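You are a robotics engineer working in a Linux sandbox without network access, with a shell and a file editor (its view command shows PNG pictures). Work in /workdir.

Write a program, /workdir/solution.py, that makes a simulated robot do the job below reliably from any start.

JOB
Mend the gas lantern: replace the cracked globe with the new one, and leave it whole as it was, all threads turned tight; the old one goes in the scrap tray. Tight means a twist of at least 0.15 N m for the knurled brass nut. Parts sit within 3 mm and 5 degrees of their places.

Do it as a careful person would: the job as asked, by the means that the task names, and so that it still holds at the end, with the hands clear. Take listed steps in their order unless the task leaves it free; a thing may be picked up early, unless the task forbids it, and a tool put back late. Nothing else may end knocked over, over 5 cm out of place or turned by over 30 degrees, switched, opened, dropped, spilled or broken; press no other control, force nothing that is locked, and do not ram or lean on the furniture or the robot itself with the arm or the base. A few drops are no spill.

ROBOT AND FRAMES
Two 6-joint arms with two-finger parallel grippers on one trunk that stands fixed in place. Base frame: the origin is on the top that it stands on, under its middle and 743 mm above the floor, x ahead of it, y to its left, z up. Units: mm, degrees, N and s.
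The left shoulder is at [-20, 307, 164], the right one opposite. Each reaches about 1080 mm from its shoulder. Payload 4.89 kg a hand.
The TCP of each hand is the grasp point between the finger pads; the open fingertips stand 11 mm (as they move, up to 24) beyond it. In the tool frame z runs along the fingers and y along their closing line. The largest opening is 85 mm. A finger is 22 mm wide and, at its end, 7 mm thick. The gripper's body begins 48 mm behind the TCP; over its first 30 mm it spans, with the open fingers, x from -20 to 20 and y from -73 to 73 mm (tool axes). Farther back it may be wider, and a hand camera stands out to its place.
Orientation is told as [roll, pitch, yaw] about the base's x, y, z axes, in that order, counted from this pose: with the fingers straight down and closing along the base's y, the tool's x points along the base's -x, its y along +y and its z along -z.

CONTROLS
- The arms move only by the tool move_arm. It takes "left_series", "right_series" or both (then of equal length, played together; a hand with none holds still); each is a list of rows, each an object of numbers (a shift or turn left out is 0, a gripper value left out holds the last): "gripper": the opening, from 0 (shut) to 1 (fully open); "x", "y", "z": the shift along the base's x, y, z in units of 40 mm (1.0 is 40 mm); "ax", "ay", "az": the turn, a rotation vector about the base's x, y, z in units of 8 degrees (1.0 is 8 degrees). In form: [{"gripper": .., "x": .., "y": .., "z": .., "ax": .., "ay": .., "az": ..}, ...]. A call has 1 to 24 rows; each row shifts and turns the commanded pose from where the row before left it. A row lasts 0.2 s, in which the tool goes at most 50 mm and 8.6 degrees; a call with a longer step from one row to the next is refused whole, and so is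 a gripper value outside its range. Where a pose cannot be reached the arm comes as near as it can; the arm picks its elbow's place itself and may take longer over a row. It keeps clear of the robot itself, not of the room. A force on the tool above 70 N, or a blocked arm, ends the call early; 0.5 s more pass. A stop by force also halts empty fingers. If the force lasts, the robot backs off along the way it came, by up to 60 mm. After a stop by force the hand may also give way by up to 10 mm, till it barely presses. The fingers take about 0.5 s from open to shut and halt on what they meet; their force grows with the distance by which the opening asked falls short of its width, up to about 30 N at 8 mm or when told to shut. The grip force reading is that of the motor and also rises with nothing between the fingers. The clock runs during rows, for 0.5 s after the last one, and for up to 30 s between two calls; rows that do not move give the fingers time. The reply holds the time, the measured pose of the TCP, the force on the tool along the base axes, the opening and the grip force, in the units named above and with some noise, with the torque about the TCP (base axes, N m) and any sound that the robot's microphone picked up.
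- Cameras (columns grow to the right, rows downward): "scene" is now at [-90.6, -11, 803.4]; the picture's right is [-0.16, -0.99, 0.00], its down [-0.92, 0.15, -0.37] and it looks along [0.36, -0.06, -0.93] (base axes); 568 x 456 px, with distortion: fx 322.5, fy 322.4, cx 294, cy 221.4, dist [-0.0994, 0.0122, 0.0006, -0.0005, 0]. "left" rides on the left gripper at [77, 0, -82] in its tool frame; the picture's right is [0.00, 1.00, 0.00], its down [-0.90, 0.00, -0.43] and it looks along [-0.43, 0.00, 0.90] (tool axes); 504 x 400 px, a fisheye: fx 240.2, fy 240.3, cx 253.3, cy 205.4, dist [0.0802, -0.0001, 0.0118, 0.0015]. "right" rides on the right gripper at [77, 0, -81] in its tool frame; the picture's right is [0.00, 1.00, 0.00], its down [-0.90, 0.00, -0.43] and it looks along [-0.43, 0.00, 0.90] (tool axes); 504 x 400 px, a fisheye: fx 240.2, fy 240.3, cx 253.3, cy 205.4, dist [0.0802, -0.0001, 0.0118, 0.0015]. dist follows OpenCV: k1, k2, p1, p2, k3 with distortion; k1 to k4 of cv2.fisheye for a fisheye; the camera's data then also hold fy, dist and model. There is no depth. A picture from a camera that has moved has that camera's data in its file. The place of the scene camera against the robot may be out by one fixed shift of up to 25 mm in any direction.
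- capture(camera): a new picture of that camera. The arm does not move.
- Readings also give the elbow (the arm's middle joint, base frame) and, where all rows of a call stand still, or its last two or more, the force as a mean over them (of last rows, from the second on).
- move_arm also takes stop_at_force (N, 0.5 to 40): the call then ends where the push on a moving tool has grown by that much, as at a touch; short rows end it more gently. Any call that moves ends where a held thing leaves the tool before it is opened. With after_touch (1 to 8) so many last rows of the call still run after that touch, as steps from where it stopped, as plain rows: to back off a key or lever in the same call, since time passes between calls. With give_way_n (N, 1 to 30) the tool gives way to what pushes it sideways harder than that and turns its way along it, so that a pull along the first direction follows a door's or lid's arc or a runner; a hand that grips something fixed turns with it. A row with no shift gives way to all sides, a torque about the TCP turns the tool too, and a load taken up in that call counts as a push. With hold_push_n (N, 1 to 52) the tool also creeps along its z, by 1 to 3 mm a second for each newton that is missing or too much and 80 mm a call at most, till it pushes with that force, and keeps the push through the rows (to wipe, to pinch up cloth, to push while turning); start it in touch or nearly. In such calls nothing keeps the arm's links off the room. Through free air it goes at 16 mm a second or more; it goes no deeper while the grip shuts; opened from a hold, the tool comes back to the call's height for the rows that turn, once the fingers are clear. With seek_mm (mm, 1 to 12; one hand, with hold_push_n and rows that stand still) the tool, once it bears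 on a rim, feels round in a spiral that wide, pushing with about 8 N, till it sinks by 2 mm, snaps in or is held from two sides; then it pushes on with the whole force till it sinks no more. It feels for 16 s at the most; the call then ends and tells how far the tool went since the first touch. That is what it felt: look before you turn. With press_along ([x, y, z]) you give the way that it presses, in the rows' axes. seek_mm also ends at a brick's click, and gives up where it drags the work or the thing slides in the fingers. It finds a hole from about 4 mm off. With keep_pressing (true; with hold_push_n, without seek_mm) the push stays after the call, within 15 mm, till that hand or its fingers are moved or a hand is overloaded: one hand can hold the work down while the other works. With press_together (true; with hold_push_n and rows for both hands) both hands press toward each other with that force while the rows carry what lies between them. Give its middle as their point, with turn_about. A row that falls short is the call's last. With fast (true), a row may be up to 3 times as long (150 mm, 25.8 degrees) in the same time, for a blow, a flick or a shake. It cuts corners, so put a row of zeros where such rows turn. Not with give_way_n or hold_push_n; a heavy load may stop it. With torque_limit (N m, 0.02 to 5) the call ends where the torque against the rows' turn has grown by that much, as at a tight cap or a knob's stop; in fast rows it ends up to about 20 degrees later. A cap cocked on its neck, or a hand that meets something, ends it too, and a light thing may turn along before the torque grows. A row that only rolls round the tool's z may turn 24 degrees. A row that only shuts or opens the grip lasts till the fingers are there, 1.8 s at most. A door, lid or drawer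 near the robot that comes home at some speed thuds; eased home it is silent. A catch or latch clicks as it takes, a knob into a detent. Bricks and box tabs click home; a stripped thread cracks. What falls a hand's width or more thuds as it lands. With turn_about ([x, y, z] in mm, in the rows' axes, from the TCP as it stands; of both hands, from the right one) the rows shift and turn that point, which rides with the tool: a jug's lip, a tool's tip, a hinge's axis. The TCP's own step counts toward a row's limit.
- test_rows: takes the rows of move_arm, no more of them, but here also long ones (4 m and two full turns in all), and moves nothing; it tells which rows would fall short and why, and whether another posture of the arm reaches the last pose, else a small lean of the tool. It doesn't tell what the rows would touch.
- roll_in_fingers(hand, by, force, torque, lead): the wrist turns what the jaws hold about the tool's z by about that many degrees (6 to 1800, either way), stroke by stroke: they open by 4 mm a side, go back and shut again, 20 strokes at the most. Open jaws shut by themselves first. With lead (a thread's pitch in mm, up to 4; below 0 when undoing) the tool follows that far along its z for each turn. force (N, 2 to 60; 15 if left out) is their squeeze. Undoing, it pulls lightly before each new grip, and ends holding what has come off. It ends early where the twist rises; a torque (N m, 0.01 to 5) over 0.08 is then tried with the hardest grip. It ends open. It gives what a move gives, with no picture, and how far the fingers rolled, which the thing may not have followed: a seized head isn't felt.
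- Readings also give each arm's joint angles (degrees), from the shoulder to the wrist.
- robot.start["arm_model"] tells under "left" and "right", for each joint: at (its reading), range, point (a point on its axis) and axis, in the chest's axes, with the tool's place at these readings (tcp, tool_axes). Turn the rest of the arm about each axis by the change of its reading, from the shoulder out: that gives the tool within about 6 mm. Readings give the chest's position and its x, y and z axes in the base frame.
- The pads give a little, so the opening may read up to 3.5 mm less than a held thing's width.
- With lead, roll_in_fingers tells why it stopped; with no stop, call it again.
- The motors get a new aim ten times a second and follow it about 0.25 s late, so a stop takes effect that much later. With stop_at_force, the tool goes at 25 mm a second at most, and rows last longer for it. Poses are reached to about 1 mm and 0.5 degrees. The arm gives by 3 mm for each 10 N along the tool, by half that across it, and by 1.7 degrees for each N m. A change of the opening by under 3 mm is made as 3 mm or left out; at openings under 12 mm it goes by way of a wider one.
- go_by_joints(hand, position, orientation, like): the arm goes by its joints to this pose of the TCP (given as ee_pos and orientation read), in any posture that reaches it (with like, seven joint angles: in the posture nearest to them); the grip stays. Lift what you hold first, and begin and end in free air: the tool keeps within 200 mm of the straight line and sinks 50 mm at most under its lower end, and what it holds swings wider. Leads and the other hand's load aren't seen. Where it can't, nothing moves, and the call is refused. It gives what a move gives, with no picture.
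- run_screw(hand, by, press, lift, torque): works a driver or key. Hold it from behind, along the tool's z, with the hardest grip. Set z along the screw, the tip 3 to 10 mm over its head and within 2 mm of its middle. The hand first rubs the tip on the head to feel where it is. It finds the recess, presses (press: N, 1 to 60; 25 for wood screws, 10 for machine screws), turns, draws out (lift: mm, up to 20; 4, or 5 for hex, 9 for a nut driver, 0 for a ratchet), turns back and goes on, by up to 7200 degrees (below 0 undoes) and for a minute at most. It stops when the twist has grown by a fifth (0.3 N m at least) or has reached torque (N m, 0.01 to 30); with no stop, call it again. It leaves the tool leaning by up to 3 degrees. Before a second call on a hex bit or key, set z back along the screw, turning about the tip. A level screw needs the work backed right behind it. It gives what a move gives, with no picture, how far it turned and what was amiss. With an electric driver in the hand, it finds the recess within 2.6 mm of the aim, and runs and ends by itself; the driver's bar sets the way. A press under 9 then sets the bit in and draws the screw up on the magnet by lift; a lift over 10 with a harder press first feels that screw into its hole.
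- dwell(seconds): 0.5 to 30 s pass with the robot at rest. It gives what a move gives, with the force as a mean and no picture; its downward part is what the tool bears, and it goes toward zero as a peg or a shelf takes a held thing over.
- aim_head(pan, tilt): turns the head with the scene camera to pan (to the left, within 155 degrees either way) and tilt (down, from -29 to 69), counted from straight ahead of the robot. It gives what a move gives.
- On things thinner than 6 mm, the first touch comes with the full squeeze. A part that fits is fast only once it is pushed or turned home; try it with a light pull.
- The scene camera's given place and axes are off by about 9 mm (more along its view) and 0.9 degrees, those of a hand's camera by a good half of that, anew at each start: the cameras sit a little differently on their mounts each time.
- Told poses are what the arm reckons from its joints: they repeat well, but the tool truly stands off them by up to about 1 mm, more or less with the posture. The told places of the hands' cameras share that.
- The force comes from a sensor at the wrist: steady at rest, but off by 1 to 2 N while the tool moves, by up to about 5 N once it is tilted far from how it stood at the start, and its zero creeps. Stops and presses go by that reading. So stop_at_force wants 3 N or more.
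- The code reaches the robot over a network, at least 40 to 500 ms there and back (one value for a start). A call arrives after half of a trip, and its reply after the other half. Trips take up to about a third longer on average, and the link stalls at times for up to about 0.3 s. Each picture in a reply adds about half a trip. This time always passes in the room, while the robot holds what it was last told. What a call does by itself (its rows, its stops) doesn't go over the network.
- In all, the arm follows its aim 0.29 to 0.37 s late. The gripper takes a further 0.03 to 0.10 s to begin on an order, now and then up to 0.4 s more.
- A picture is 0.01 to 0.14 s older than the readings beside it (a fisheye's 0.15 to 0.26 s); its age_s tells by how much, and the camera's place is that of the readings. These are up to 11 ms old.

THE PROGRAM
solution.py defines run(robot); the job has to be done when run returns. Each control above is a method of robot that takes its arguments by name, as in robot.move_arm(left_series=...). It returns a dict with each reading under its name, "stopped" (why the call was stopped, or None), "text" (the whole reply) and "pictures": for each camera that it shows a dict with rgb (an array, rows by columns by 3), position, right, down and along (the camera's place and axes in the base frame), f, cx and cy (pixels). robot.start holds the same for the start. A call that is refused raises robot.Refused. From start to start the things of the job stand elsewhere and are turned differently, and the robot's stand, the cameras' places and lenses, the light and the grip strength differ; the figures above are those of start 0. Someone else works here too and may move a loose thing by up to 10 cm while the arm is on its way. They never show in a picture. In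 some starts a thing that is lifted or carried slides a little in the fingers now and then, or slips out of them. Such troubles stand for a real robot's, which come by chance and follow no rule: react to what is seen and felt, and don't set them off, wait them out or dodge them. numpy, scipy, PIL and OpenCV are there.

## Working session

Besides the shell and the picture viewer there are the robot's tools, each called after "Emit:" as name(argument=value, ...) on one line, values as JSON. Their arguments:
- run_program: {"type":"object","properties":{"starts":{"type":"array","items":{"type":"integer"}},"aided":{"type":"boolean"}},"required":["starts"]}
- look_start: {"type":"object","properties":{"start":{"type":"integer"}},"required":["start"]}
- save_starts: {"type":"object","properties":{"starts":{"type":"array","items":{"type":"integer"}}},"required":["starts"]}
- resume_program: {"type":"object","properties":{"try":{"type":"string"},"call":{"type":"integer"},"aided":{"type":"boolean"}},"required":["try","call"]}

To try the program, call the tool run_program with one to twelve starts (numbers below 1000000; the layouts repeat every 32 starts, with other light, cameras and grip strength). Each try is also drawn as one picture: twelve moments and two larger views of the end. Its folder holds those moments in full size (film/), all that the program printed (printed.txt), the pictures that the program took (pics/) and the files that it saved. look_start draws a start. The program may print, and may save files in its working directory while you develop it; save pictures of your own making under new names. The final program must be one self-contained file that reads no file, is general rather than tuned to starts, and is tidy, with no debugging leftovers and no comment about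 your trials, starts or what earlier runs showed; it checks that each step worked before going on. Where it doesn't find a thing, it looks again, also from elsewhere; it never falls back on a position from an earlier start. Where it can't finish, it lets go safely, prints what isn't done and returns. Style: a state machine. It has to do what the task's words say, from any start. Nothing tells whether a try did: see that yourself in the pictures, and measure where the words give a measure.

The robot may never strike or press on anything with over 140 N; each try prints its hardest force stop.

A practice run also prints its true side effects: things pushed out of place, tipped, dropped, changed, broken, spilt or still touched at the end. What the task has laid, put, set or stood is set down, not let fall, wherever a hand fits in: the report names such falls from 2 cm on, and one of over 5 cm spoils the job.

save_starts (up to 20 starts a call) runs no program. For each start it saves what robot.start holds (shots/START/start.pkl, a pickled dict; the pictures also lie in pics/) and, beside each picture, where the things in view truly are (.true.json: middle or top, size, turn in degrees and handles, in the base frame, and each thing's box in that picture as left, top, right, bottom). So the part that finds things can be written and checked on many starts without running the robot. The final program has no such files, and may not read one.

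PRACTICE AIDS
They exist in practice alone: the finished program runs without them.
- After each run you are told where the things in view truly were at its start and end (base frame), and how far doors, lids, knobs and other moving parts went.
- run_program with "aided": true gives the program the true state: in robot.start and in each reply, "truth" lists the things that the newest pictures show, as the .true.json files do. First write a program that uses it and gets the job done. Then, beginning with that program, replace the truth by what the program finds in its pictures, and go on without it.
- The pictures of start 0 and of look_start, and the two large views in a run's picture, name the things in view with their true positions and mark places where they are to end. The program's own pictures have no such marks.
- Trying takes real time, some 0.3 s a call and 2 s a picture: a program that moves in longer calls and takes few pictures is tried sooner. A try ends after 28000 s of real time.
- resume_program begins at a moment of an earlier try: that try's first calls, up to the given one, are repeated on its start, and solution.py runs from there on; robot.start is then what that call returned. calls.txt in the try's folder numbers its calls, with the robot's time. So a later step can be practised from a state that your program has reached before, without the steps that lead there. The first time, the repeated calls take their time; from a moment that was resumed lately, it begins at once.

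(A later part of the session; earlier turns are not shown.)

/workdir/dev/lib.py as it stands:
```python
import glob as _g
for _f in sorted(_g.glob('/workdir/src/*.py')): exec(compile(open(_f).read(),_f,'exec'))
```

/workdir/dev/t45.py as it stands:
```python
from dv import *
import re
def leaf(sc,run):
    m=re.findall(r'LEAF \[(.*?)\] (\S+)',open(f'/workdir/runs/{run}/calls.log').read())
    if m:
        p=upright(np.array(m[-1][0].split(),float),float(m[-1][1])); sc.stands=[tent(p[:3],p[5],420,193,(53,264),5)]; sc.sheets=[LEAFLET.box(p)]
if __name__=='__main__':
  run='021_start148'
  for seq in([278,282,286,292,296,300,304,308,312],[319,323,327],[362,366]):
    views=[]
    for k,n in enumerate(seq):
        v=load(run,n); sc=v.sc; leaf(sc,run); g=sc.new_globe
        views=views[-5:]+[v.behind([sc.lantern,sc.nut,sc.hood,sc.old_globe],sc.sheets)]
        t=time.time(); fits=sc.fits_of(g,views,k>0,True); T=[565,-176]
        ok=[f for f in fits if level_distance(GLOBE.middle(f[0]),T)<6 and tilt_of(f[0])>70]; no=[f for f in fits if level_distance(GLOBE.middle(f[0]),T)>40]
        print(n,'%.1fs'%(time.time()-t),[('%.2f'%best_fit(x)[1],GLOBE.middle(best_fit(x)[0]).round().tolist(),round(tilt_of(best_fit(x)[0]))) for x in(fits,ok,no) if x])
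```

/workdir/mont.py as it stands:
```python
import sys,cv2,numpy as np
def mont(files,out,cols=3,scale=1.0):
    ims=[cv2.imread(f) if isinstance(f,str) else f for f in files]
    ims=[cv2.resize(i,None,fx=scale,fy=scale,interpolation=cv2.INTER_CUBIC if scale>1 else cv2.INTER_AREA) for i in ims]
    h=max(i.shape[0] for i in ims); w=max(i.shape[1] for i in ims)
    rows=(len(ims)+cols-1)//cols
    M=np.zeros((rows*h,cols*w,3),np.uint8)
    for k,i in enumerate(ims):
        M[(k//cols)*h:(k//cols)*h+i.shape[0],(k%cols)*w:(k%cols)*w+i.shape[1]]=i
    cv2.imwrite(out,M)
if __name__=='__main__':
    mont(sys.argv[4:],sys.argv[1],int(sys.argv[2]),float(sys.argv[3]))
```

```bash
cd /workdir; sed -n 1,290p src/h_job.py
```

```text
# ------------------------------------------------------------------- skills

class Worker:
    """The handwork that the job is made of. Each skill raises Trouble where it does not work.

    wary: something has gone wrong, so a loose part may no longer stand upright.
    """

    LOOKOUTS = [(200, -280), (200, 280), (200, 0), (0, -200), (0, 200), (420, -220), (420, 220)]

    def __init__(self, robot):
        self.rig = Rig(robot)
        self.scene = self.rig.scene
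        self.puts_tried, self.wary = 0, False

    def glance_round(self, hand):
        """Pictures from where the hand is: straight down, then ever farther across the table."""
        views = [self.rig.look(hand)]
        wrist, facing = hand.aim + Arm.TOOL * UP, bearing(-hand.aim)
        level = hand.arm.stance_at(hand.aim, np.clip(wrap(facing - hand.arm.heading(*hand.stance[:2])), -165, 165))
        for lean in (0, 22, 45):
            axes = turn(lean * compass(facing - 90)) @ hand.arm.pose(level)[1]
            if self.rig.slip_past(hand, hand.arm.stance(wrist + Arm.TOOL * axes[:, 2], axes)):
                views.append(self.rig.look(hand))
        self.rig.slip_past(hand, level)
        return views

    def calibrate(self, hands):
        """Measure the camera mount of one of these hands on the lantern; returns the hand and its views."""
        hand, low, high = self.rig.best_arc(hands, Rig.SURVEY, FULL_OPENING)
        twists = (low + high) / 2 + np.array([-1, 0, 1]) * min(120, (high - low) / 2)
        hand.grip(FULL_OPENING)
        views = []
        for height, twist in zip(np.repeat(Rig.SURVEY, 3), [*twists, *twists[::-1]]):
            self.rig.go([Option(0, hand, [hand.arm.stance_at(self.scene.on_axis(height), twist)])])
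            views.append(self.rig.look(hand))
        self.scene.fit_mount(views)
        return hand, views

    def touch_nut(self, hand):
        """The z of the top of the lantern's nut, by a touch of the shut fingertips."""
        lowest = self.scene.nut.top + (TOUCH_DEPTH - 18) * UP
        hand.grip(0)
        stance = hand.arm.stance_at(lowest, hand.stance[3])
        self.rig.go([Option(0, hand, [raised(stance, 45), stance])])
        if not hand.feel(lowest, force=4.0, shift=2.5):
            self.scene.lose(self.scene.lantern)
            raise Trouble("the fingers did not meet the lantern's top")
        height = hand.position[2] - TOUCH_DEPTH
        hand.rise()
        return height

    def hunt(self, thing):
        """Look for a thing from above its last place, and then from all over the table."""
        scene = self.scene
        targets = list(self.LOOKOUTS)
        if thing.pose is not None:
            targets = [thing.pose] * 3 + sorted(targets, key=lambda target: level_distance(target, thing.pose))
        for count, target in enumerate(targets):
            try:
                view = self.rig.look_from_above(target)
            except Trouble:
                continue
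            thing.views = thing.views[-5:] + [view]
            if (scene.locate(thing, thing.views, anywhere=thing.pose is None or count > 0, fallen=True)
                    if self.rig.active.calibrated else scene.spot_lantern([view])):
                return
        scene.lose(thing)
        raise Trouble(f"the {thing.name} is not to be seen")

    def study(self, part):
        """See from three sides how a part lies."""
        middle = part.shape.middle(part.pose)
        self.scene.lose(part)
        views = [self.rig.look_from_above(middle, side) for side in (0, 120, 240)]
        if not self.scene.locate(part, views, fallen=True):
            part.ruled_out = part.ruled_out[-3:] + [pillar(middle, 1.5 * part.shape.radius, part.shape.height)]
            raise Trouble(f"the {part.name} is no longer in its place")
        if level_distance(part.shape.middle(part.pose), middle) > 40:
            raise Trouble(f"the {part.name} has moved")

    def confirm(self, thing, view, tolerance):
        """Check that a thing is where it was, and return the little that it is off by."""
        thing = self.scene.lantern if thing in self.scene.mounted else thing
        before = thing.pose
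        if not self.scene.locate(thing, [view]):
            self.scene.lose(thing, [view])
            raise Trouble(f"the {thing.name} is no longer in its place")
        if thing.moved_to(before, tolerance):
            raise Trouble(f"the {thing.name} has moved")
        return thing.top - thing.top_in(before)

    def plan_grasp(self, part, goals):
        """Options of one hand to take a part so that it can be put at one of the goals."""
        options = self.rig.grasps(part, part.pose, goals)
        if not options:
            if part not in self.scene.mounted:
                self.scene.lose(part)
            raise Trouble(f"no hand can take the {part.name} to its place")
        return self.one_handed(options)

    def one_handed(self, options):
        """The options of the hand that has the best one; its camera's mount is measured if need be."""
        hand = min(options, key=lambda option: option.cost).hand
        if not hand.calibrated:
            self.calibrate([hand])
            hand.calibrated = True
        return [option for option in options if option.hand is hand]

    def sight(self, hand, part, hold, tolerance):
        """Look at a part, check that there is still room for this hold on it, and return the tool's pose for that."""
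        self.confirm(part, self.rig.look(hand), tolerance)
        position, axes = tool_at(part.pose, hold)
        if self.rig.room_at(hand, hand.arm.stance(position, axes), part, part.pose)[0] < 2 * Rig.LEAST_ROOM:
            raise Trouble(f"there is too little room round the {part.name}")
        return position, axes

    def reach(self, part, options):
        """Bring the open fingers down round a part, looking before and after."""
        hand = options[0].hand
        hand.grip(part.opening)
        hold = self.rig.go(options).hold
        position, axes = self.sight(hand, part, hold, 10)
        hand.move(at_height(position, hand.aim[2]), axes)
        if hand.feel(position):
            raise hand.snag(f"the fingers met something on their way to the {part.name}")
        hand.move(at_height(self.sight(hand, part, hold, 5)[0], position[2]))
        return hand

    def lift(self, hand, part):
        """Lift the clamped part into free air, unless more than its own weight comes with it."""
        start, self.puts_tried = hand.aim, 0
        hand.note_hold(part)
        self.measure_hold(hand, self.rig.look(hand, tare=False), standing=True)
        hand.play(hand.line(start + 10 * UP, shift=3.0) + pause(3))
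        if hand.force[2] < -5.5:
            hand.part = None
            hand.move(start, shift=3.0)
            raise Trouble(f"the {part.name} does not come free")
        self.scene.mounted.pop(part, None)
        self.scene.restack()
        self.check_grip(hand)
        self.rig.rise(hand)
        self.measure_hold(hand, self.rig.look(hand))

    def check_grip(self, hand):
        if not hand.spans(hand.part):
            raise Trouble(f"the {hand.part.name} has slipped out of the fingers")

    def measure_hold(self, hand, view, standing=False, freedom=None):
        """See how the part sits in the fingers. While it stands its height is known; later it may slide down.

        The more a new pose differs from the old one, the better it has to fit.
        """
        self.check_grip(hand)
        part = hand.part
        pose, score = part.fit([view], part.pose, 3, 3, range(-15, 7, 3), freedom)
        change = np.linalg.norm(pose[:3] - part.pose[:3]) + angle_between(axis_of(pose), axis_of(part.pose))
        if score >= max(part.scores[0], part.shape.match([view], part.pose[None])[0] + min(0.014 * change, 0.08)):
            ranged = part.ranged(pose, view, part.top, UP if standing else at_height(view.place - part.top, 0))
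            part.pose = ranged if standing or np.linalg.norm(ranged - pose) < 3.5 else pose
            hand.note_hold(part)

    def comes_free(self, hand):
        """Pull lightly at the clamped part, in two steps; tells whether it follows."""
        for pull in (Hand.GIVE[2] * hand.force[2] + 1.4, 1.5):
            hand.play([row(pull * UP)] + pause(3))
            if hand.force[2] < -3.2:
                return False
        return True

    def wiggle(self, hand):
        """Push on the held part and turn it a little, so that it slides off an edge on which it has caught.

        Under the push it turns clockwise only: the other way, a nut that finds its thread takes the lantern along.
        """
        swing = (8 if hand.pitch < 10 else 3) * UP
        hand.swivel([row(rotation=swing)] * 2)
        hand.swivel(pause(4) + [row(rotation=-swing)] * 3 + pause(2), hold_push_n=7, press_along=[0, 0, -1])

    def lower(self, hand, height, support):
        """Feel the held part down till its foot stands at this height, or till the lantern holds it fast."""
        def gap():
            return hand.held_pose[2] - height

        tolerance = 3.0 if support is self.scene.lantern else 8.0
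        for caught in (False, True, True, True):
            if caught:
                self.wiggle(hand)
            if not (gap() > 8 and hand.feel(hand.aim - (gap() - 6) * UP)
                    or hand.feel(hand.aim - (gap() + tolerance + 5) * UP, shift=2.0)):
                if support:
                    self.scene.lose(support)
                raise Trouble(f"the {hand.part.name} found nothing to stand on")
            self.check_grip(hand)
            if gap() > tolerance - 1:
                self.measure_hold(hand, self.rig.look(hand, tare=False), freedom=(3, 0, 0))
            if gap() <= tolerance:
                return
        if self.comes_free(hand):
            raise hand.snag(f"the {hand.part.name} does not go down into its place")

    def put(self, hand, goals, support):
        """Put the held part at one of the goals, which are on the support, or on the table without one."""
        scene, part = self.scene, hand.part
        spin_cost = 0.2 if part is scene.hood and support is scene.lantern else 0.0
        options = []
        for rank, goal in enumerate(goals):
            for option in self.rig.options(hand, part, goal, hand.hold, spin_cost):
                option.cost += 5 * np.sqrt(rank)
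                options.append(option)
        goal = self.rig.go(options).pose
        foot, view = goal[:3], self.rig.look(hand)
        self.measure_hold(hand, view)
        if support and support.shown_in(view.behind([part])):
            foot = foot + self.confirm(support, view, 10)
        goal = pose_of(foot, turn(turn_between(axis_of(part.pose), axis_of(goal))) @ frame_of(part.pose))
        position, axes = tool_at(goal, hand.hold)
        hand.move(at_height(position, hand.aim[2]), axes)
        self.lower(hand, foot[2], support)
        part.pose = goal
        scene.lose(part)
        hand.let_go(part.opening)
        self.rig.rise(hand)
        view = self.rig.look(hand)
        for thing in filter(None, (part, support)):
            if not scene.locate(thing, [view]):
                self.hunt(thing)

    def set_down(self, hand):
        """Put the held part on a free place; it is laid on its side where the hold does not let it stand."""
        self.puts_tried = 0
        self.put(hand, self.scene.table_spots(hand.part, lying=hand.pitch > 70), None)

    def take(self, part, goals):
        hand = self.reach(part, self.plan_grasp(part, goals))
        hand.clamp(part)
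        self.lift(hand, part)
        return hand

    def tip_hood(self):
        """The upturned hood is too wide for the fingers: press its brim down so that it lies on its side."""
        rig, hood, options = self.rig, self.scene.hood, []
        for direction in range(0, 360, 30):
            outward = compass(direction + 180)
            start = hood.pose[:3] + 44 * outward + (TOUCH_DEPTH + 4.5) * UP
            lying = hood.shape.resting(hood.top + 25 * outward, hood.rests[1], direction)
            later = min((option.cost for option in rig.grasps(hood, lying, self.scene.seat_of(hood))), default=400)
            for hand, twist in itertools.product(rig.able_hands(), range(-120, 121, 60)):
                stances = [hand.arm.stance_at(start + way, twist) for way in (60 * UP, 0 * UP, 22 * outward - 25 * UP)]
                room = rig.room(hand, stances, [hood], opening=1).min()
                if room > rig.SCANT_ROOM:
                    options.append(Option(later + rig.effort(hand, stances[1], room), hand, stances, lying))
        if not options:
            raise Trouble("no hand can reach the upturned hood")
        options = self.one_handed(options)
        options[0].hand.grip(0)
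        option = rig.go(options)
        hand, shift = option.hand, self.confirm(hood, rig.look(option.hand), 10)
        for stance in option.stances[1:]:
            if hand.feel(hand.arm.pose(stance)[0] + shift, force=8.0):
                raise hand.snag("the hood does not tip")
        hood.pose = option.pose
        rig.rise(hand)

    def stops(self, part, goals, lying):
        """Free places to which a part can be brought as it lies now, and from which it can go on to a goal."""
        spots = [spot for spot in self.scene.table_spots(part, lying)[:10] if self.rig.grasps(part, spot, goals[:1])]
        return spots if self.rig.grasps(part, part.pose, spots) else []

    def make_ready(self, part, goals):
        """See how a loose part lies; stand it up, or at least lay it so that one hold brings it to a goal."""
        for _ in range(4):
            self.study(part)
            tilt, ready = tilt_of(part.pose), self.rig.grasps(part, part.pose, goals)
            stops = self.stops(part, goals, lying=False) if tilt > 45 or not ready else []
            if ready and not stops:
                return
            if part is self.scene.hood and tilt > 150:
                self.tip_hood()
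            else:
                stops = stops or self.stops(part, goals, lying=True)
                self.put(self.take(part, stops), stops, None)
        raise Trouble(f"the {part.name} does not stay as it is laid")

    def transfer(self, part, goals, support=None):
        """Bring a part to one of the goals. A hold that cannot serve or has failed twice is given up for another."""
        hand = self.rig.active
```

```bash
cd /workdir; sed -n 291,570p src/h_job.py
```

```text
        if hand.part is part and (hand.pitch > 105 or self.puts_tried >= 2):
            self.set_down(hand)
        if hand.part is not part:
            if self.wary and part not in self.scene.mounted:
                self.make_ready(part, goals)
            hand = self.take(part, goals)
        self.puts_tried += 1
        self.put(hand, goals, support)

    def reach_nut(self, undoing):
        """Bring a hand round the nut, at the start of its stroke; returns the hand and the stroke's twists."""
        scene, nut = self.scene, self.scene.nut
        height, lift = scene.mounted[nut] + nut.grip_height, scene.lift_at(nut.pose)
        hands = [hand for hand in self.rig.hands if hand.calibrated]
        hand, *arc = self.rig.best_arc(hands, (height, height + lift), nut.opening)
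        first, last = (hand.arm.stance_at(scene.on_axis(height), twist) for twist in (arc if undoing else arc[::-1]))
        hold = hold_of(nut.pose, *hand.arm.pose(first))
        self.reach(nut, [Option(0, hand, [raised(first, lift), first, last, raised(last, lift)], hold=hold)])
        return hand, first[3], last[3]

    def regrip_nut(self, hand, twist):
        """Let go of the nut, roll back to this twist and take the nut again."""
        nut = self.scene.nut
        hand.let_go(nut.width + 12)
        hand.play(hand.line(at_height(hand.aim, nut.pose[2] + nut.grip_height))
                  + hand.roll(twist - hand.stance[3]) + pause(3))
        hand.tare()
        hand.clamp(nut)

    def note_turn(self, angle):
        scene = self.scene
        scene.mount(scene.nut, np.clip(scene.mounted[scene.nut] + angle / 360 * THREAD_PITCH, NUT_TIGHT, NUT_LOOSE))

    def unscrew(self):
        """Turn the nut till a light pull lifts it. Where it is stiff, a firm push keeps the lantern from turning."""
        nut = self.scene.nut
        hand, first, last = self.reach_nut(undoing=True)
        stroke, stiff = last - first, True
        hand.clamp(nut)
        for _ in range(int(MOST_TURNING / stroke)):
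            if self.comes_free(hand):
                nut.pose = upright(hand.position - nut.grip_height * UP)
                self.lift(hand, nut)
                return
            if stiff:
                self.regrip_nut(hand, first)
                hand.play(pause(4) + hand.roll(60, step=10), hold_push_n=15)
            self.regrip_nut(hand, first)
            stiff = not hand.play([row(-2 * UP)] + hand.roll(35, step=9)
                                  + hand.roll(stroke - 35, rise=stroke / 360 * THREAD_PITCH) + pause(2),
                                  torque_limit=RUNNING_TORQUE)
            self.note_turn(hand.stance[3] - first)
        raise Trouble("the nut does not come off its thread")

    def screw_down(self):
        """Run the nut down its thread and draw it tight; returns the torque that it took."""
        scene, nut = self.scene, self.scene.nut
        hand, first, last = self.reach_nut(undoing=False)
        for _ in range(int(MOST_TURNING / (first - last))):
            self.regrip_nut(hand, first)
            step = 22 if scene.mounted[nut] > NUT_TIGHT + 2 else 9
            ran_free = hand.play(pause(2) + hand.roll(last - first, step), hold_push_n=8, torque_limit=RUNNING_TORQUE)
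            self.note_turn(hand.stance[3] - first)
            torque = 0.0 if ran_free else self.draw_tight(hand, first)
            if torque > TIGHT_TORQUE:
                scene.mount(nut, NUT_TIGHT)
                hand.let_go(nut.opening)
                hand.rise()
                return torque
        raise Trouble("the nut does not get tight")

    def draw_tight(self, hand, twist):
        """Turn on in small steps under a firm push; returns the mean torque of the last three.

        Fingers that have crept down the nut take it anew, lest they rub on the hood.
        """
        nut, torques = self.scene.nut, [0.0] * 3
        self.regrip_nut(hand, min(twist, hand.stance[3] + 60))
        while len(torques) < 15 and np.mean(torques[-3:]) <= TIGHT_TORQUE:
            if hand.position[2] < nut.pose[2] + nut.grip_height - 3.5:
                self.regrip_nut(hand, hand.stance[3])
            hand.play([row(Hand.GIVE * (hand.force[2] - 11) * UP)] + hand.roll(-4))
            torques.append(hand.torque)
        return np.mean(torques[-3:])

    def back_off(self):
        """After a setback: let go of what is not held, and rise into free air."""
        hand, part = self.rig.active, self.rig.active.part
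        self.wary = True
        hand.rest()
        if part and not hand.spans(part):
            part.pose = upright(at_height(hand.held_pose, self.scene.table), part.pose[5])
            self.scene.lose(part)
            hand.let_go(part.opening)
        elif not part and hand.clamped:
            hand.let_go(hand.clamped.opening)
        self.rig.rise(hand)


# ------------------------------------------------------------ state machine

class State(Enum):
    LOOK_ROUND = "find the lantern"
    CALIBRATE = "measure the lantern's place and height"
    FIND_THINGS = "find the scrap tray and the new globe"
    UNSCREW = "unscrew the nut"
    NUT_ASIDE = "set the nut aside"
    HOOD_ASIDE = "set the hood aside"
    SCRAP_GLOBE = "put the cracked globe in the scrap tray"
    FIT_GLOBE = "fit the new globe"
    FIT_HOOD = "put the hood back"
    FIT_NUT = "put the nut back"
    TIGHTEN = "tighten the nut"
    INSPECT = "check the finished work"
    WITHDRAW = "take the hands clear"
    RECOVER = "get over a setback"
    GIVE_UP = "let go safely"
    DONE = "done"


class Job:
    """The state machine. Each state has a method of its name, which returns the next state."""

    MOST_SETBACKS = 11

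    def __init__(self, robot):
        self.errors = (Trouble, robot.Refused)
        self.worker = Worker(robot)
        self.scene, self.rig = self.worker.scene, self.worker.rig
        self.step = State.LOOK_ROUND
        self.setbacks = dict.fromkeys(State, 0)
        self.may_redo = True

    def run(self):
        state = self.step
        while state is not State.DONE:
            if state not in (State.RECOVER, State.GIVE_UP):
                self.step = state
            self.rig.variety = 10.0 * max(self.setbacks[self.step] - 1, 0)
            try:
                state = getattr(self, state.name.lower())()
            except self.errors as trouble:
                print(f"Setback in trying to {self.step.value}: {trouble}.")
                self.setbacks[self.step] += 1
                state = State.RECOVER if self.setbacks[self.step] <= self.MOST_SETBACKS else State.GIVE_UP

    def look_round(self):
        scene = self.scene
        scene.overview = [view for hand in self.rig.hands for view in self.worker.glance_round(hand)]
        found = scene.spot_lantern(scene.overview)
        scene.spot_leaflet(scene.overview, margin=20)
        if not found:
            self.worker.hunt(scene.lantern)
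        return State.CALIBRATE

    def calibrate(self):
        scene = self.scene
        hand, views = self.worker.calibrate(self.rig.hands)
        scene.table = self.worker.touch_nut(hand) - NUT_TIGHT - NUT.height
        scene.fit_mount(views)
        hand.calibrated = True
        scene.overview = [view for view in scene.overview if view.mount is hand.mount] + views
        scene.spot_leaflet(scene.overview, margin=5)
        return State.FIND_THINGS

    def find_things(self):
        scene = self.scene
        for thing in (scene.tray, scene.new_globe):
            if thing.pose is None and not scene.locate(thing, scene.overview, anywhere=True):
                self.worker.hunt(thing)
        self.worker.plan_grasp(scene.old_globe, scene.tray_spots())
        self.worker.plan_grasp(scene.new_globe, scene.seat_of(scene.new_globe))
        return State.UNSCREW

    def unscrew(self):
        if self.scene.nut in self.scene.mounted:
            self.worker.unscrew()
        return State.NUT_ASIDE

    def nut_aside(self):
        self._take_off(self.scene.nut)
        return State.HOOD_ASIDE

    def hood_aside(self):
        self._take_off(self.scene.hood)
        return State.SCRAP_GLOBE

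    def scrap_globe(self):
        scene, globe = self.scene, self.scene.old_globe
        if self.rig.active.part is globe or not scene.in_tray(globe):
            self.worker.transfer(globe, scene.tray_spots(), scene.tray)
        if not scene.in_tray(globe):
            raise Trouble("the cracked globe is not in the tray")
        return State.FIT_GLOBE

    def fit_globe(self):
        self._fit(self.scene.new_globe)
        return State.FIT_HOOD

    def fit_hood(self):
        self._fit(self.scene.hood)
        return State.FIT_NUT

    def fit_nut(self):
        self._fit(self.scene.nut)
        return State.TIGHTEN

    def tighten(self):
        scene = self.scene
        torque = self.worker.screw_down()
        gap = self.worker.touch_nut(self.rig.active) - scene.nut.top[2]
        print(f"The nut took {torque:.2f} N m and is {abs(gap):.1f} mm from its first height.")
        if gap < 2.5:
            return State.INSPECT
        may_redo, self.may_redo = self.may_redo, False
        return State.UNSCREW if may_redo else State.GIVE_UP

    def inspect(self):
        scene = self.scene
        for thing in (scene.lantern, scene.tray, scene.old_globe):
            self.worker.hunt(thing)
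        self.scrap_globe()
        return State.WITHDRAW

    def withdraw(self):
        for hand in self.rig.hands:
            if hand.aim[2] < self.scene.table + 340:
                self.rig.slip_past(hand, raised(hand.stance, self.scene.table + 400 - hand.aim[2]))
        print("The lantern is mended and the cracked globe is in the scrap tray.")
        return State.DONE

    def recover(self):
        self.worker.back_off()
        for thing in self.scene.things:
            if thing.lost:
                self.worker.hunt(thing)
        return self.step

    def give_up(self):
        for action in (self.worker.back_off, self._set_down, self.worker.back_off):
            try:
                action()
            except self.errors as trouble:
                print(f"Setback in letting go: {trouble}.")
        steps = list(State)
        undone = steps[steps.index(self.step):steps.index(State.WITHDRAW)] or [self.step]
        print("Not done: " + "; ".join(step.value for step in undone) + ".")
        return State.DONE

    def _take_off(self, part):
        if part in self.scene.mounted or self.rig.active.part is part:
            self.worker.transfer(part, self.scene.table_spots(part))

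    def _fit(self, part):
        self.worker.transfer(part, self.scene.seat_of(part), self.scene.lantern)
        if part not in self.scene.mounted:
            raise Trouble(f"the {part.name} does not sit in its place")

    def _set_down(self):
        """Stand a held part on a free place, or failing that on whatever is under it."""
        hand = self.rig.active
        try:
            if hand.part:
                self.worker.set_down(hand)
        finally:
            if hand.part:
                hand.feel(hand.aim - (hand.held_pose[2] - self.scene.table) * UP)
                hand.let_go(hand.part.opening)


def run(robot):
    Job(robot).run()
```

```bash
cd /workdir/dev; ls; cat fake.py | head -150; cat drops.py; cat tail.py; cat mischief.py | head -60
```

```text
aided1.py
aim.py
base.py
cam.py
drops.py
ds.py
dv.py
e1.py
e2.py
ed.py
f2.py
fake.py
lay.py
lay2.py
lg
lib.py
loose.py
mischief.py
offset.py
peek.py
pm.py
probe.py
pv.py
reach.py
resume.py
seg
sg
shapefit.py
t1.py
t10.py
t11.py
t2.py
t20.py
t21.py
t22.py
t3.py
t30.py
t31.py
t32.py
t33.py
t34.py
t35.py
t36.py
t37.py
t38.py
t4.py
t40.py
t41.py
t42.py
t43.py
t44.py
t45.py
t46.py
t47.py
t48.py
t49.py
t5.py
t6.py
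t7.py
t8.py
t9.py
t9b.py
tail.py
tight.py
tight2.py
tr.py
yaw.py
from lay import *
class Sim(Fake):
    def __init__(s,n,seed=None):
        super().__init__(n); s.st={h:dict(p=np.array(s.start[h+'_ee_pos']),a=FINGERS_DOWN.copy(),w=85.) for h in('left','right')}; s.t=0; s.held=None; s.nut=202.; s.log=[]; s.rng=None if seed is None else np.random.default_rng(seed); s.parks=0
    def reply(s,stopped=None,f=0,tq=0):
        r={'stopped':stopped,'t':s.t}
        for h,d in s.st.items():
            r.update({h+'_ee_pos':d['p'].copy(),h+'_orientation':Rotation.from_matrix(d['a']@FINGERS_DOWN).as_euler('xyz',degrees=True),h+'_gripper_width':d['w'],h+'_wrist_force':[0,0,f],h+'_torque':[0,0,tq]})
        return r
    def dwell(s,seconds): s.t+=seconds; return s.reply()
    def test_rows(s,**k):
        assert 1<=len(list(k.values())[0])<=24; return {}
    def move_arm(s,stop_at_force=None,torque_limit=None,**k):
        h='left' if 'left_series' in k else 'right'; d=s.st[h]; sc=s.sc; s.t+=.8
        for r in k[h+'_series']:
            s.t+=.2; v=np.array([r[c] for c in 'xyz'])*40; w=np.array([r['a'+c] for c in 'xyz'])*8
            assert np.linalg.norm(v)<=50 and np.linalg.norm(w)<=(24 if abs(unit(w)@d['a'][:,2])>.999 else 8.6),(v,w)
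            p=d['p']+v; a=turn(w)@d['a']
            if 'gripper' in r:
                s.held=None; d['w']=r['gripper']*85
                for part in sc.parts:
                    if np.linalg.norm(s.T[part][:3]+part.grip_height*UP-p)<14 and d['w']<part.width and d['w']>0: d['w']=part.width; s.held=(h,part,hold_of(s.T[part],p,a))
            d['p'],d['a']=p,a
            if s.held and s.held[0]==h:
                _,part,hold=s.held
                if part is sc.nut and level_distance(p,s.T[sc.lantern])<3 and abs(w[2])>3 and s.T[part][2]<s.z0+210:
                    s.nut=np.clip(s.nut+w[2]/360,201.9,208)
                    if s.nut<202 and torque_limit: return s.reply('torque')
                if part is sc.nut and s.nut<208: s.T[part][2]=s.z0+s.nut; continue
                F=a@hold[1].T; P=s.T[part]=pose_of(p-F@hold[0],F)
                floor=s.z0+(part.seat if level_distance(P,s.T[sc.lantern])<5 else 4 if level_distance(P,s.T[sc.tray])<45 else 0)
                if P[2]<floor:
                    if stop_at_force: d['p'][2]+=floor-P[2]
                    P[2]=floor
                    if stop_at_force: return s.reply('touch')
            elif stop_at_force and d['w']==0 and p[2]<s.z0+244.1: p[2]=s.z0+244.1; return s.reply('touch')
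        return s.reply(f=-5*(s.nut<208 and bool(s.held)),tq=.3*(s.nut<202 and bool(s.held)))
class V:
    place=np.zeros(3); mount=None; colours={'wood':0}
    def shows(s,p): return np.ones(p.shape[:-1])
    def sample(s,a,p): return np.ones(p.shape[:-1])
    def project(s,p): return p
    def behind(s,*t): return s
Thing.shown_in=lambda s,v:True; Shape.match=lambda s,v,p:[0]
def trial(n,seed=None):
    R=Sim(n,seed); ref=setup(n).scene; job=Job(R); sc=R.sc=job.scene; R.z0=ref.table; rig=job.rig
    R.T={a:b.pose.copy() for a,b in zip(sc.things,ref.things)}; moved=set()
    def look(hand,tare=True):
        hand.rest(); R.t+=.5
        if hand.part: hand.part.pose=hand.held_pose
        return V()
    def locate(t,views,anywhere=False,fallen=False):
        if R.rng and t not in moved and t in(sc.nut,sc.hood,sc.new_globe,sc.tray) and job.step.name.startswith(('FIT','SCRAP')) and R.T[t][2]<50:
            moved.add(t); r=90 if t is sc.tray else t.shape.radius
            for _ in range(50):
                p=R.T[t][:3]+R.rng.uniform(50,100)*compass(R.rng.uniform(0,360))
                if min(o(p) for o in sc.obstacles([t])+[pillar(h.arm.shoulder,85,0) for h in rig.hands])>r+3: R.T[t][:3]=p; R.log.append(f'mv-{t.name[:3]}{p[:2].astype(int)}'); break
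        t.pose=R.T[t].copy(); t.lost=False; sc.mounted.pop(t,None)
        if t.pose[2]>50: sc.mounted[t]=t.seat
        sc.restack(); return True
    rig.look=look; sc.locate=locate; sc.spot_lantern=sc.fit_mount=lambda v:locate(sc.lantern,v)
    def leaf(v,margin):
        if n in LEAF: sc.stands=[tent(at_height(LEAF[n],R.z0),LEAF[n][2],420,193,(53,264),margin)]
    sc.spot_leaflet=leaf
    for p in sc.parts: p.ranged=lambda pose,*a:pose; p.fit=lambda *a,p=p,**k:(R.T[p].copy(),1)
    f=job.worker.lift
    def lift(hand,part): R.log.append('%s:%s%d'%(part.name[:3],hand.name[0],round(angle_between(hand.axes[:,2],-UP)))); f(hand,part)
    job.worker.lift=lift; g=rig.slip_past
    def slip(h,st): ok=g(h,st); R.log.append(h.name[0].upper() if ok else 'x'); return ok
    rig.slip_past=slip
    tr=rig.travel; R.room=[]
    def travel(h,st,*a):
        ok=tr(h,st,*a)
        if ok:
            wo=[t for t in sc.things if t.pose is not None and level_distance(t.pose,h.arm.pose(st[-1])[0])<40]
            r=rig.room(h,st,wo).min()
            if r<20: R.log.append('<%d>'%r)
        return ok
    rig.travel=travel
    import builtins,lib; lib.print=lambda m:R.log.append('['+m+']') if not m.startswith('The ') and 'has moved' not in m else None
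    t=time.time(); job.run(); print(n,seed,'%ds cpu%d'%(R.t,time.time()-t),'yaw%d'%R.T[sc.hood][5],' '.join(R.log)[:420],flush=True)
if __name__=='__main__':
    for a in sys.argv[2:]: trial(int(a),None if sys.argv[1]=='-' else int(sys.argv[1])*100+int(a))


def extra(job,R):
    w,sc,rig=job.worker,job.scene,job.rig
    rng=np.random.default_rng(int(abs(R.start['left_ee_pos'][0])*10+abs(R.start['pictures']['left']['rgb'].mean()*100)))
    when=set(rng.choice(['NUT_ASIDE','HOOD_ASIDE','SCRAP_GLOBE','FIT_GLOBE','FIT_HOOD','FIT_NUT'],2,replace=False))
    for hand in rig.hands:
        def follow(corners,hand=hand,old=hand.follow):
            if not(hand.part and job.step.name in when): return old(corners)
            when.discard(job.step.name); st=fill_in(corners); k=int(rng.integers(2,min(8,max(3,len(st)))))
            old(list(st[:k])); z=hand.held_pose[2]; hand.play([row(opening=hand.part.width+4),row(),row(opening=hand.part.width-14)])
            raise Trouble('DEV drop at %d from %d'%(R.n,z))
        hand.follow=follow
    spy_on(w,'study',lambda r,p:tilt_of(p.pose)>5 and print(' study',R.n,p.name,round(tilt_of(p.pose))))


import pickle, time
NAMES={'lantern':'gas lantern tank','nut':'knurled brass nut','hood':'lantern hood','cracked globe':'cracked globe','new globe':'new globe','scrap tray':'lantern scrap'}
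HT={'lantern':214,'nut':18,'hood':42,'cracked globe':70,'new globe':70,'scrap tray':8}
np.set_printoptions(precision=1,suppress=True,linewidth=200)
class Spy:
    def __init__(s,r):
        s.r=r; s.start=r.start; s.Refused=r.Refused; s.T={}; s.n=0; s.log=open('calls.log','w'); s.t=0; s.k=0; s.note(r.start,'start')
    def say(s,*a): print('#',s.n,*a,file=s.log,flush=True)
    def note(s,rep,name):
        ch=[]; s.t=rep.get('t',s.t)
        for t in rep.get('truth') or []:
            o=s.T.get(t['name']); c=t.get('centre',t.get('top'))
            if o is None or np.abs(np.subtract(o.get('centre',o.get('top')),c)).max()>0 or o.get('tilt')!=t.get('tilt') or o.get('yaw')!=t.get('yaw'): ch.append((t['name'].split()[-2][:3]+t['name'].split()[-1],[int(v) for v in c],t.get('yaw'),t.get('tilt')))
            s.T[t['name']]=t
        ex=[x for x in rep['text'].split('\n') if not x.startswith(('left_','right_','left joints','right joints','chest','head','t:'))]
        [print('!!',s.n,x[:70]) for x in ex if ('leant' in x or 'sound' in x or 'heard' in x or 'out of reach' in x) and s.k<3 and not setattr(s,'k',s.k+1)]
        h='left' if 'left' in name else 'right'
        print(s.n,name,rep.get('t'),*[rep.get(h+'_'+k) for k in('ee_pos','orientation','wrist_force','torque','gripper_width')] if 'move' in name else '',ch,ex,file=s.log,flush=True)
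    def __getattr__(s,name):
        def f(**kw):
            rep=getattr(s.r,name)(**kw); s.n+=1; s.note(rep,name+' '+' '.join(k if 'series' in k else f'{k}={v}' for k,v in kw.items()))
            if name=='capture': s.pic=rep['pictures'][kw['camera']]
            return rep
        return f
def spy_on(obj,name,after=None,before=None):
    f=getattr(obj,name)
    def g(*a,**k):
        if before: before(*a,**k)
        r=f(*a,**k)
        if after: after(r,*a,**k)
        return r
    setattr(obj,name,g)
def extra(job,R): pass
def run(robot):
    R=Spy(robot); job=Job(R); sc=job.scene; t0=time.time()
    def err(thing,pose):
        t=R.T.get(NAMES[thing.name])
        return pose[:3] if t is None else pose[:3]+HT[thing.name]/2*axis_of(pose)-t.get('centre',t.get('top'))
    def saved(v,hand,**k):
        pickle.dump(dict(pic=R.pic,hand=hand.name,position=hand.position,axes=hand.axes,opening=hand.opening,truth=dict(R.T),tag=job.step.name,mount=hand.mount.copy(),free=v.free_depth.astype(np.float16),table=sc.table,shoulders=sc.arm_feet,poses={t.name:t.pose for t in sc.things},mounted={p.name:h for p,h in sc.mounted.items()},held=hand.part and hand.part.name),open(f'v{R.n:03d}_{job.step.name}.pkl','wb'))
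    spy_on(job.rig,'look',saved)
    for t in sc.things:
        spy_on(t,'fit',lambda r,views,centre,radius,*a,t=t,**k:R.say('FIT',job.step.name,t.name.replace(' ','_'),'r%d'%radius,'v%d'%len(views),'%.2f'%r[1],*err(t,r[0]).round(1),'tilt %.1f'%np.hypot(*r[0][3:5]),R.T.get(NAMES[t.name],{}).get('tilt')))
    spy_on(sc,'spot_lantern',lambda r,v:R.say('SPOT',r,r and err(sc.lantern,sc.lantern.pose)))
    spy_on(sc,'fit_mount',lambda r,v:R.say('MOUNT',v[0].mount,err(sc.lantern,sc.lantern.pose),'table %.1f'%sc.table,*['%.2f'%sc.lantern.shape.match([x],sc.lantern.pose[None])[0] for x in v]))
    G=globals(); old_tent=tent
    def tent2(*a): R.say('LEAF',a[0],round(a[1]),R.T.get('lantern leaflet',{}).get('centre')); return old_tent(*a)
    G['tent']=tent2
    spy_on(job.rig,'travel',lambda r,h,st,*a:R.say('TRAVEL',h.name,r,st[0]))
    spy_on(job.rig,'slip_past',lambda r,h,st:r and R.say('SLIP',h.name,r,st))
    for h in job.rig.hands: spy_on(h,'play',lambda r,rows,h=h,**k:R.say('AIM',h.name,job.step.name,int(r),'+'.join(k) or '-','%.0f'%(40*np.abs([[x[c] for c in 'xyz'] for x in rows] or [0]).sum()),*(h.position-h.aim).round(1),'%.1f'%np.linalg.norm(h.force)))
    used=[]
    spy_on(job.worker,'lift',before=lambda h,p:used.append('%s%d'%(h.name[0],round(angle_between(h.axes[:,2],-UP)))))
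    for s in list(State)[:-1]: spy_on(job,s.name.lower(),before=lambda s=s:R.say('STATE',s.name,R.t))
    extra(job,R)
    job.run(); print(*used,'%ds'%R.t)


def extra(job,R):
    w,sc,rig=job.worker,job.scene,job.rig
    rng=np.random.default_rng(int(abs(R.start['left_ee_pos'][0])*10+abs(R.start['pictures']['left']['rgb'].mean()*100)))
    plan={'fit_globe':[90],'fit_hood':[180],'fit_nut':[[90,180][int(rng.integers(2))]]}
    def topple(part,tilt):
        spots=sc.table_spots(part)
        goals=[raised(part.shape.resting(s[:3],tilt,rng.uniform(0,360)),{90:2,126:4,180:58}[tilt]) for s in spots[:10]]
        for hand in [h for h in rig.hands if h.calibrated]:
            for p in ((90,-90) if tilt>90 else (45,-45,60,-60,90,-90)):
                hold=part.hold(p); a=rig.options(hand,part,part.pose,hold)
                if a and any(rig.options(hand,part,g,hold) for g in goals):
                    keep=w.confirm,w.measure_hold; w.confirm=w.measure_hold=lambda *a,**k:None
                    try: w.reach(part,a); hand.clamp(part); w.lift(hand,part)
                    except Trouble as t: print('dev',t); w.back_off(); continue
                    finally: w.confirm,w.measure_hold=keep
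                    o=rig.go([o for g in goals for o in rig.options(hand,part,g,hand.hold)])
                    hand.feel(hand.arm.pose(o.stances[1])[0]); part.pose=o.pose; sc.lose(part)
                    hand.let_go(part.opening); hand.rise(); return True
        print('dev no topple',part.name,tilt,len(a)); return False
    for name,part in(('fit_globe',sc.new_globe),('fit_hood',sc.hood),('fit_nut',sc.nut)):
        def f(old=getattr(job,name),name=name,part=part):
            nxt=old()
            while plan[name]:
                tilt=plan[name].pop(0); job.setbacks[job.step]=0; rig.variety=0
                if topple(part,tilt): raise Trouble('DEV %d at %d'%(tilt,R.n))
            return nxt
        setattr(job,name,f)
    spy_on(w,'study',lambda r,p:tilt_of(p.pose)>5 and print(' study',R.n,p.name,round(tilt_of(p.pose))))
```

```bash
cd /workdir/dev; cat t47.py | head -70; cat lay.py; cat dv.py; cat sg; nproc; ls ../runs | tail -30
```

```text
from dv import *
import re,glob
from multiprocessing import Pool
cases=[]
for f in sorted(glob.glob('/workdir/runs/0[23]*_start*/calls.log')):
    run=f.split('/')[-2]
    if int(run[:3])<20: continue
    for l in open(f):
        m=re.match(r'# (\d+) FIT \S+ (nut|new_globe|hood) r12 v1 (\S+) (\S+) (\S+) (\S+) tilt (\S+) (\d+)$',l.strip())
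        if m and float(m[3])>0.3 and abs(float(m[6]))<8 and int(m[8])<30 and (m[2]=='nut' or float(m[7])>2.5 or int(m[8])>2): cases.append((run,int(m[1]),m[2].replace('_',' '),int(m[8])))
def one(c):
    run,n,name,tt=c
    try: v=load(run,n)
    except Exception as e: return None
    part=v.N[name]
    if part.pose is None: return None
    last=raised(part.pose,v.d['table']-part.shape.span(part.pose)[0])
    p,s=part.fit([v],last,12,3,(0,5))
    up=upright(part.top_in(p)-part.shape.height*UP)
    q,k=part.fit([v],up,3,3,(0,),freedom=(3,0,0))
    return c,round(tilt_of(p),1),round(s,2),round(k,2)
if __name__=='__main__':
    R=[r for r in Pool(8).map(one,cases) if r]
    print(len(R))
    for r in R:
        if r[1]>2.7 or r[0][3]>2: print(*r[0],'fit',*r[1:])
from lib import *
import pickle,json,glob,sys,time
np.set_printoptions(precision=1,suppress=True,linewidth=200)
LEAF={0:(-201,-227,111),1:(-213,-164,103),2:(-247,-97,78),3:(-248,68,83),4:(-172,26,98),5:(-245,16,79),6:(461,103,-65),7:(234,297,52),8:(-247,-126,65),9:(-215,-181,80),10:(-190,-109,78),11:(453,-9,-82),12:(-180,-140,91),13:(-200,139,74),14:(-175,-21,100),15:(-251,84,95),16:(-206,117,100),20:(173,-260,130),27:(-234,-62,85)}
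def truth(n):
    T={}
    for k in (n,n+32):
        for f in glob.glob(f'/workdir/shots/{k}/pics/*.true.json'):
            for t in json.load(open(f))['things']: T.setdefault(t['name'],t)
    for f in glob.glob(f'/workdir/runs/0[01][019]_start{n}/v01[01]*pkl')[:1]:
        for k,t in pickle.load(open(f,'rb'))['truth'].items(): T.setdefault(k,t)
    return T
class Fake:
    class Refused(Exception): pass
    def __init__(s,n): s.start=pickle.load(open(f'/workdir/shots/{n}/start.pkl','rb'))
def setup(n,robot=None):
    T=truth(n); w=Worker(robot or Fake(n)); sc=w.scene
    z0=sc.table=T['gas lantern tank']['foot_top_z'][0]
    sc.lantern.pose=upright(at_height(T['gas lantern tank']['centre'],z0)); sc.restack()
    if 'lantern scrap' in T: sc.tray.pose=upright(at_height(T['lantern scrap']['top'],z0),T['lantern scrap']['yaw'])
    if 'new globe' in T: sc.new_globe.pose=upright(np.array(T['new globe']['centre'])-35*UP)
    if n in LEAF: sc.stands=[tent(at_height(LEAF[n],z0),LEAF[n][2],420,193,(53,264),5)]
    return w
if __name__=='__main__':
  for n in range(32):
    try: w=setup(n)
    except KeyError as e: print(n,'no',e); continue
    sc=w.scene; out='%2d L%s'%(n,sc.lantern.pose[:2].astype(int))
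    for h in w.rig.hands:
        out+=' | %4d %4d %3d'%w.rig.free_arc(h,(230,275,400),85)
        for p in (sc.old_globe.pose,None if sc.tray.pose is None else sc.tray_spots()[0],sc.new_globe.pose):
            part=sc.new_globe if p is sc.new_globe.pose else sc.old_globe
            out+='   ? ' if p is None else ' %2d/%2d'%(len(w.rig.options(h,part,p,part.hold(0))),sum(len(w.rig.options(h,part,p,part.hold(q))) for q in (15,-15,30,-30)))
    print(out)
from lib import *
import pickle,glob,os,sys,time
sys.path.insert(0,'/workdir')
from mont import mont
np.set_printoptions(precision=1,suppress=True,linewidth=200)
NAMES={'lantern':'gas lantern tank','nut':'knurled brass nut','hood':'lantern hood','cracked globe':'cracked globe','new globe':'new globe','scrap tray':'lantern scrap'}
HT={'lantern':214,'nut':18,'hood':42,'cracked globe':70,'new globe':70,'scrap tray':8}
def load(f,n=None):
    if n is not None: f=glob.glob(f'/workdir/runs/{f}/v{n:03d}_*')[0]
    d=pickle.load(open(f,'rb')); v=View(d['pic'],d['mount']); v.free_depth=d['free'].astype(np.float32); v.d=d; v.f=f
    sc=v.sc=Scene(d.get("shoulders",[])); sc.table=d['table']; v.N={t.name:t for t in sc.things}
    for t in sc.things: t.pose=d['poses'][t.name]
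    sc.mounted={v.N[k]:h for k,h in d['mounted'].items()}
    if sc.lantern.pose is not None: sc.restack()
    return v
def tfoot(v,n):
    t=v.d['truth'][NAMES[n]]; return np.array(t.get('centre',t.get('top')),float)-HT[n]/2*UP
def draw(v,items,S=2,crop=None,mask=False,text=''):
    im=v.d['pic']['rgb'][:,:,::-1].copy()
    if mask:
        m=cv2.resize((v.free_depth<9000).astype(np.uint8),None,fx=2,fy=2,interpolation=0)>0; im[m]=im[m]*0.6+np.array([0,90,0])
    im=cv2.resize(im,None,fx=S,fy=S,interpolation=cv2.INTER_CUBIC)
    for shape,pose in items:
        own,t,real=(p[0] for p in shape.outline(eyes_of(v,pose[None]),1.0)); P=to_base(pose,own[real]); px=v.project(P[v.shows(P)])
        for p in px: cv2.circle(im,tuple(np.round(((p+0.5)*S-0.5)*16).astype(int).tolist()),14,(0,255,0),-1,cv2.LINE_AA,4)
    if crop is not None:
        if np.isscalar(crop):
            c=v.project(to_base(items[0][1],items[0][0].patches.mean(0)[None]))[0].astype(int); c=np.clip(c,crop,[504-crop,400-crop]); crop=(c[0]-crop,c[1]-crop,c[0]+crop,c[1]+crop)
        im=im[int(crop[1]*S):int(crop[3]*S),int(crop[0]*S):int(crop[2]*S)].copy()
    cv2.putText(im,v.f.split('start')[1].replace('.pkl','')+' '+text,(3,14),0,0.45,(0,255,255),1)
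    return im
def show(ims,cols): mont(ims,'/workdir/tmp/m1.png',cols,1)
if __name__=='__main__':
    show([draw(load(sys.argv[1],int(n)),[],float(sys.argv[3])) for n in sys.argv[4:]],int(sys.argv[2]))
#!/bin/bash
/workdir/dev/seg $1 $2 $3 170 | grep -vE "r10 |r20 |r33 |r520|SLIP" | sed -E 's/^([0-9]+) +(left|right) (\S+ +)?\S+ (\S+ \S+ \S+ \S+ \S+ \S+) \S+ \S+ (\S+) \S+ \S+ \S+ (\S+) ( |\()/\1 \4 Fz \5 w\6 \7/' | cut -c1-${4:-110}
2
036_start228
036_start229
036_start230
036_start231
036_start232
036_start233
036_start234
036_start235
037_start236
037_start237
037_start238
037_start239
037_start240
037_start241
037_start242
037_start243
037_start244
037_start245
038_start246
038_start247
038_start248
038_start249
038_start250
038_start251
038_start252
038_start253
038_start254
038_start255
039_start249
040_start249
```

```bash
cd /workdir/dev; (timeout 550 python fake.py - 0 1 2 3 4 5 6 7 8 9 10 11 12 13 14 15 > ../tmp/fa.txt 2>&1 & timeout 550 python fake.py - 16 17 18 19 20 21 22 23 24 25 26 27 28 29 30 31 > ../tmp/fb.txt 2>&1; wait); cut -c1-200 ../tmp/fa.txt ../tmp/fb.txt; cat t48.py t49.py | head -80
```

```text
Traceback (most recent call last):
  File "/workdir/dev/fake.py", line 83, in <module>
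    for a in sys.argv[2:]: trial(int(a),None if sys.argv[1]=='-' else int(sys.argv[1])*100+int(a))
                           ~~~~~^^^^^^^^^^^^^^^^^^^^^^^^^^^^^^^^^^^^^^^^^^^^^^^^^^^^^^^^^^^^^^^^^^
  File "/workdir/dev/fake.py", line 81, in trial
    t=time.time(); job.run(); print(n,seed,'%ds cpu%d'%(R.t,time.time()-t),'yaw%d'%R.T[sc.hood][5],' '.join(R.log)[:420],flush=True)
                   ~~~~~~~^^
  File "/workdir/src/h_job.py", line 431, in run
    state = getattr(self, state.name.lower())()
  File "/workdir/src/h_job.py", line 467, in unscrew
    self.worker.unscrew()
    ~~~~~~~~~~~~~~~~~~~^^
  File "/workdir/src/h_job.py", line 333, in unscrew
    self.lift(hand, nut)
    ~~~~~~~~~^^^^^^^^^^^
  File "/workdir/dev/fake.py", line 67, in lift
    def lift(hand,part): R.log.append('%s:%s%d'%(part.name[:3],hand.name[0],round(angle_between(hand.axes[:,2],-UP)))); f(hand,part)
                                                                                                                        ~^^^^^^^^^^^
  File "/workdir/src/h_job.py", line 136, in lift
    self.measure_hold(hand, self.rig.look(hand, tare=False), standing=True)
    ~~~~~~~~~~~~~~~~~^^^^^^^^^^^^^^^^^^^^^^^^^^^^^^^^^^^^^^^^^^^^^^^^^^^^^^
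  File "/workdir/src/h_job.py", line 161, in measure_hold
    if score >= max(part.scores[0], part.shape.match([view], part.pose[None])[0] + min(0.014 * change, 0.08)):
                                    ~~~~~~~~~~~~~~~~^^^^^^^^^^^^^^^^^^^^^^^^^
  File "/workdir/src/d_vision.py", line 262, in match
    inner, outer = view.sample(view.colours["shade"], view.project(spots)).reshape(-1, 2, 8).min(axis=2).T
                               ~~~~~~~~~~~~^^^^^^^^^
KeyError: 'shade'
Traceback (most recent call last):
  File "/workdir/dev/fake.py", line 83, in <module>
    for a in sys.argv[2:]: trial(int(a),None if sys.argv[1]=='-' else int(sys.argv[1])*100+int(a))
                           ~~~~~^^^^^^^^^^^^^^^^^^^^^^^^^^^^^^^^^^^^^^^^^^^^^^^^^^^^^^^^^^^^^^^^^^
  File "/workdir/dev/fake.py", line 81, in trial
    t=time.time(); job.run(); print(n,seed,'%ds cpu%d'%(R.t,time.time()-t),'yaw%d'%R.T[sc.hood][5],' '.join(R.log)[:420],flush=True)
                   ~~~~~~~^^
  File "/workdir/src/h_job.py", line 431, in run
    state = getattr(self, state.name.lower())()
  File "/workdir/src/h_job.py", line 467, in unscrew
    self.worker.unscrew()
    ~~~~~~~~~~~~~~~~~~~^^
  File "/workdir/src/h_job.py", line 333, in unscrew
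    self.lift(hand, nut)
    ~~~~~~~~~^^^^^^^^^^^
  File "/workdir/dev/fake.py", line 67, in lift
    def lift(hand,part): R.log.append('%s:%s%d'%(part.name[:3],hand.name[0],round(angle_between(hand.axes[:,2],-UP)))); f(hand,part)
                                                                                                                        ~^^^^^^^^^^^
  File "/workdir/src/h_job.py", line 136, in lift
    self.measure_hold(hand, self.rig.look(hand, tare=False), standing=True)
    ~~~~~~~~~~~~~~~~~^^^^^^^^^^^^^^^^^^^^^^^^^^^^^^^^^^^^^^^^^^^^^^^^^^^^^^
  File "/workdir/src/h_job.py", line 161, in measure_hold
    if score >= max(part.scores[0], part.shape.match([view], part.pose[None])[0] + min(0.014 * change, 0.08)):
                                    ~~~~~~~~~~~~~~~~^^^^^^^^^^^^^^^^^^^^^^^^^
  File "/workdir/src/d_vision.py", line 262, in match
    inner, outer = view.sample(view.colours["shade"], view.project(spots)).reshape(-1, 2, 8).min(axis=2).T
                               ~~~~~~~~~~~~^^^^^^^^^
KeyError: 'shade'
from t45 import *
from lay import Fake
run='024_start114'; v=load(run,39) ; v=load(run,59)
w=Worker(Fake(18)); rig=w.rig; sc=rig.scene=w.scene=v.sc; leaf(sc,run); h=sc.hood
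Scene.bareness=staticmethod(lambda p,v:1)
rig.hands[0].calibrated=True
print(h.pose,bearing(axis_of(h.pose)),[x.name for x in rig.able_hands()])
for hand in rig.hands:
    print(hand.name,'seat',[(q,len(rig.options(hand,h,sc.seat_of(h)[0],h.hold(q)))) for q in (70,80,90,-70,-80,-90)])
    print('table',[(q,sum(len(rig.options(hand,h,s,h.hold(q)))>0 for s in sc.table_spots(h)[:10])) for q in (70,80,90,-70,-80,-90)])
    for d in range(0,360,30):
        p=HOOD.resting(np.array([110,-283,sc.table])+25*compass(d+180),126,d)
        print(' ',d,[len(rig.options(hand,h,p,h.hold(q))) for q in (70,80,90,100,110,-70,-80,-90,-100,-110)],end='')
    print()
from t45 import *
ims=[]
for n in (294,298,304):
    v=load('025_start164',n); part=v.N[v.d['held']]; p,s=part.fit([v],part.pose,3,3,range(-15,7,3)); print(n,s,part.shape.match([v],part.pose[None]))
    ims+=[draw(v,[(part.shape,part.pose)],1.0,(130,60,370,300))]
for run,n,off in(('178',198,(485,-770)),('178',314,(539,-765)),('185',201,(371,483)),('185',272,(167,-305)),('185',310,(107,-351)),('185',197,(0,0)),('185',201,(0,0)),('164',276,None),('167',246,None)):
    v=load('025_start'+run,n); T={'178':(-221,430),'185':(86,-4)}.get(run)
    c=np.r_[np.add(T,off),26] if T else GLOBE.middle(v.sc.new_globe.pose)
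    px=np.clip(v.project(c).astype(int),60,[444,340]); ims+=[draw(v,[],2,(px[0]-60,px[1]-60,px[0]+60,px[1]+60))]
show(ims,6)
```

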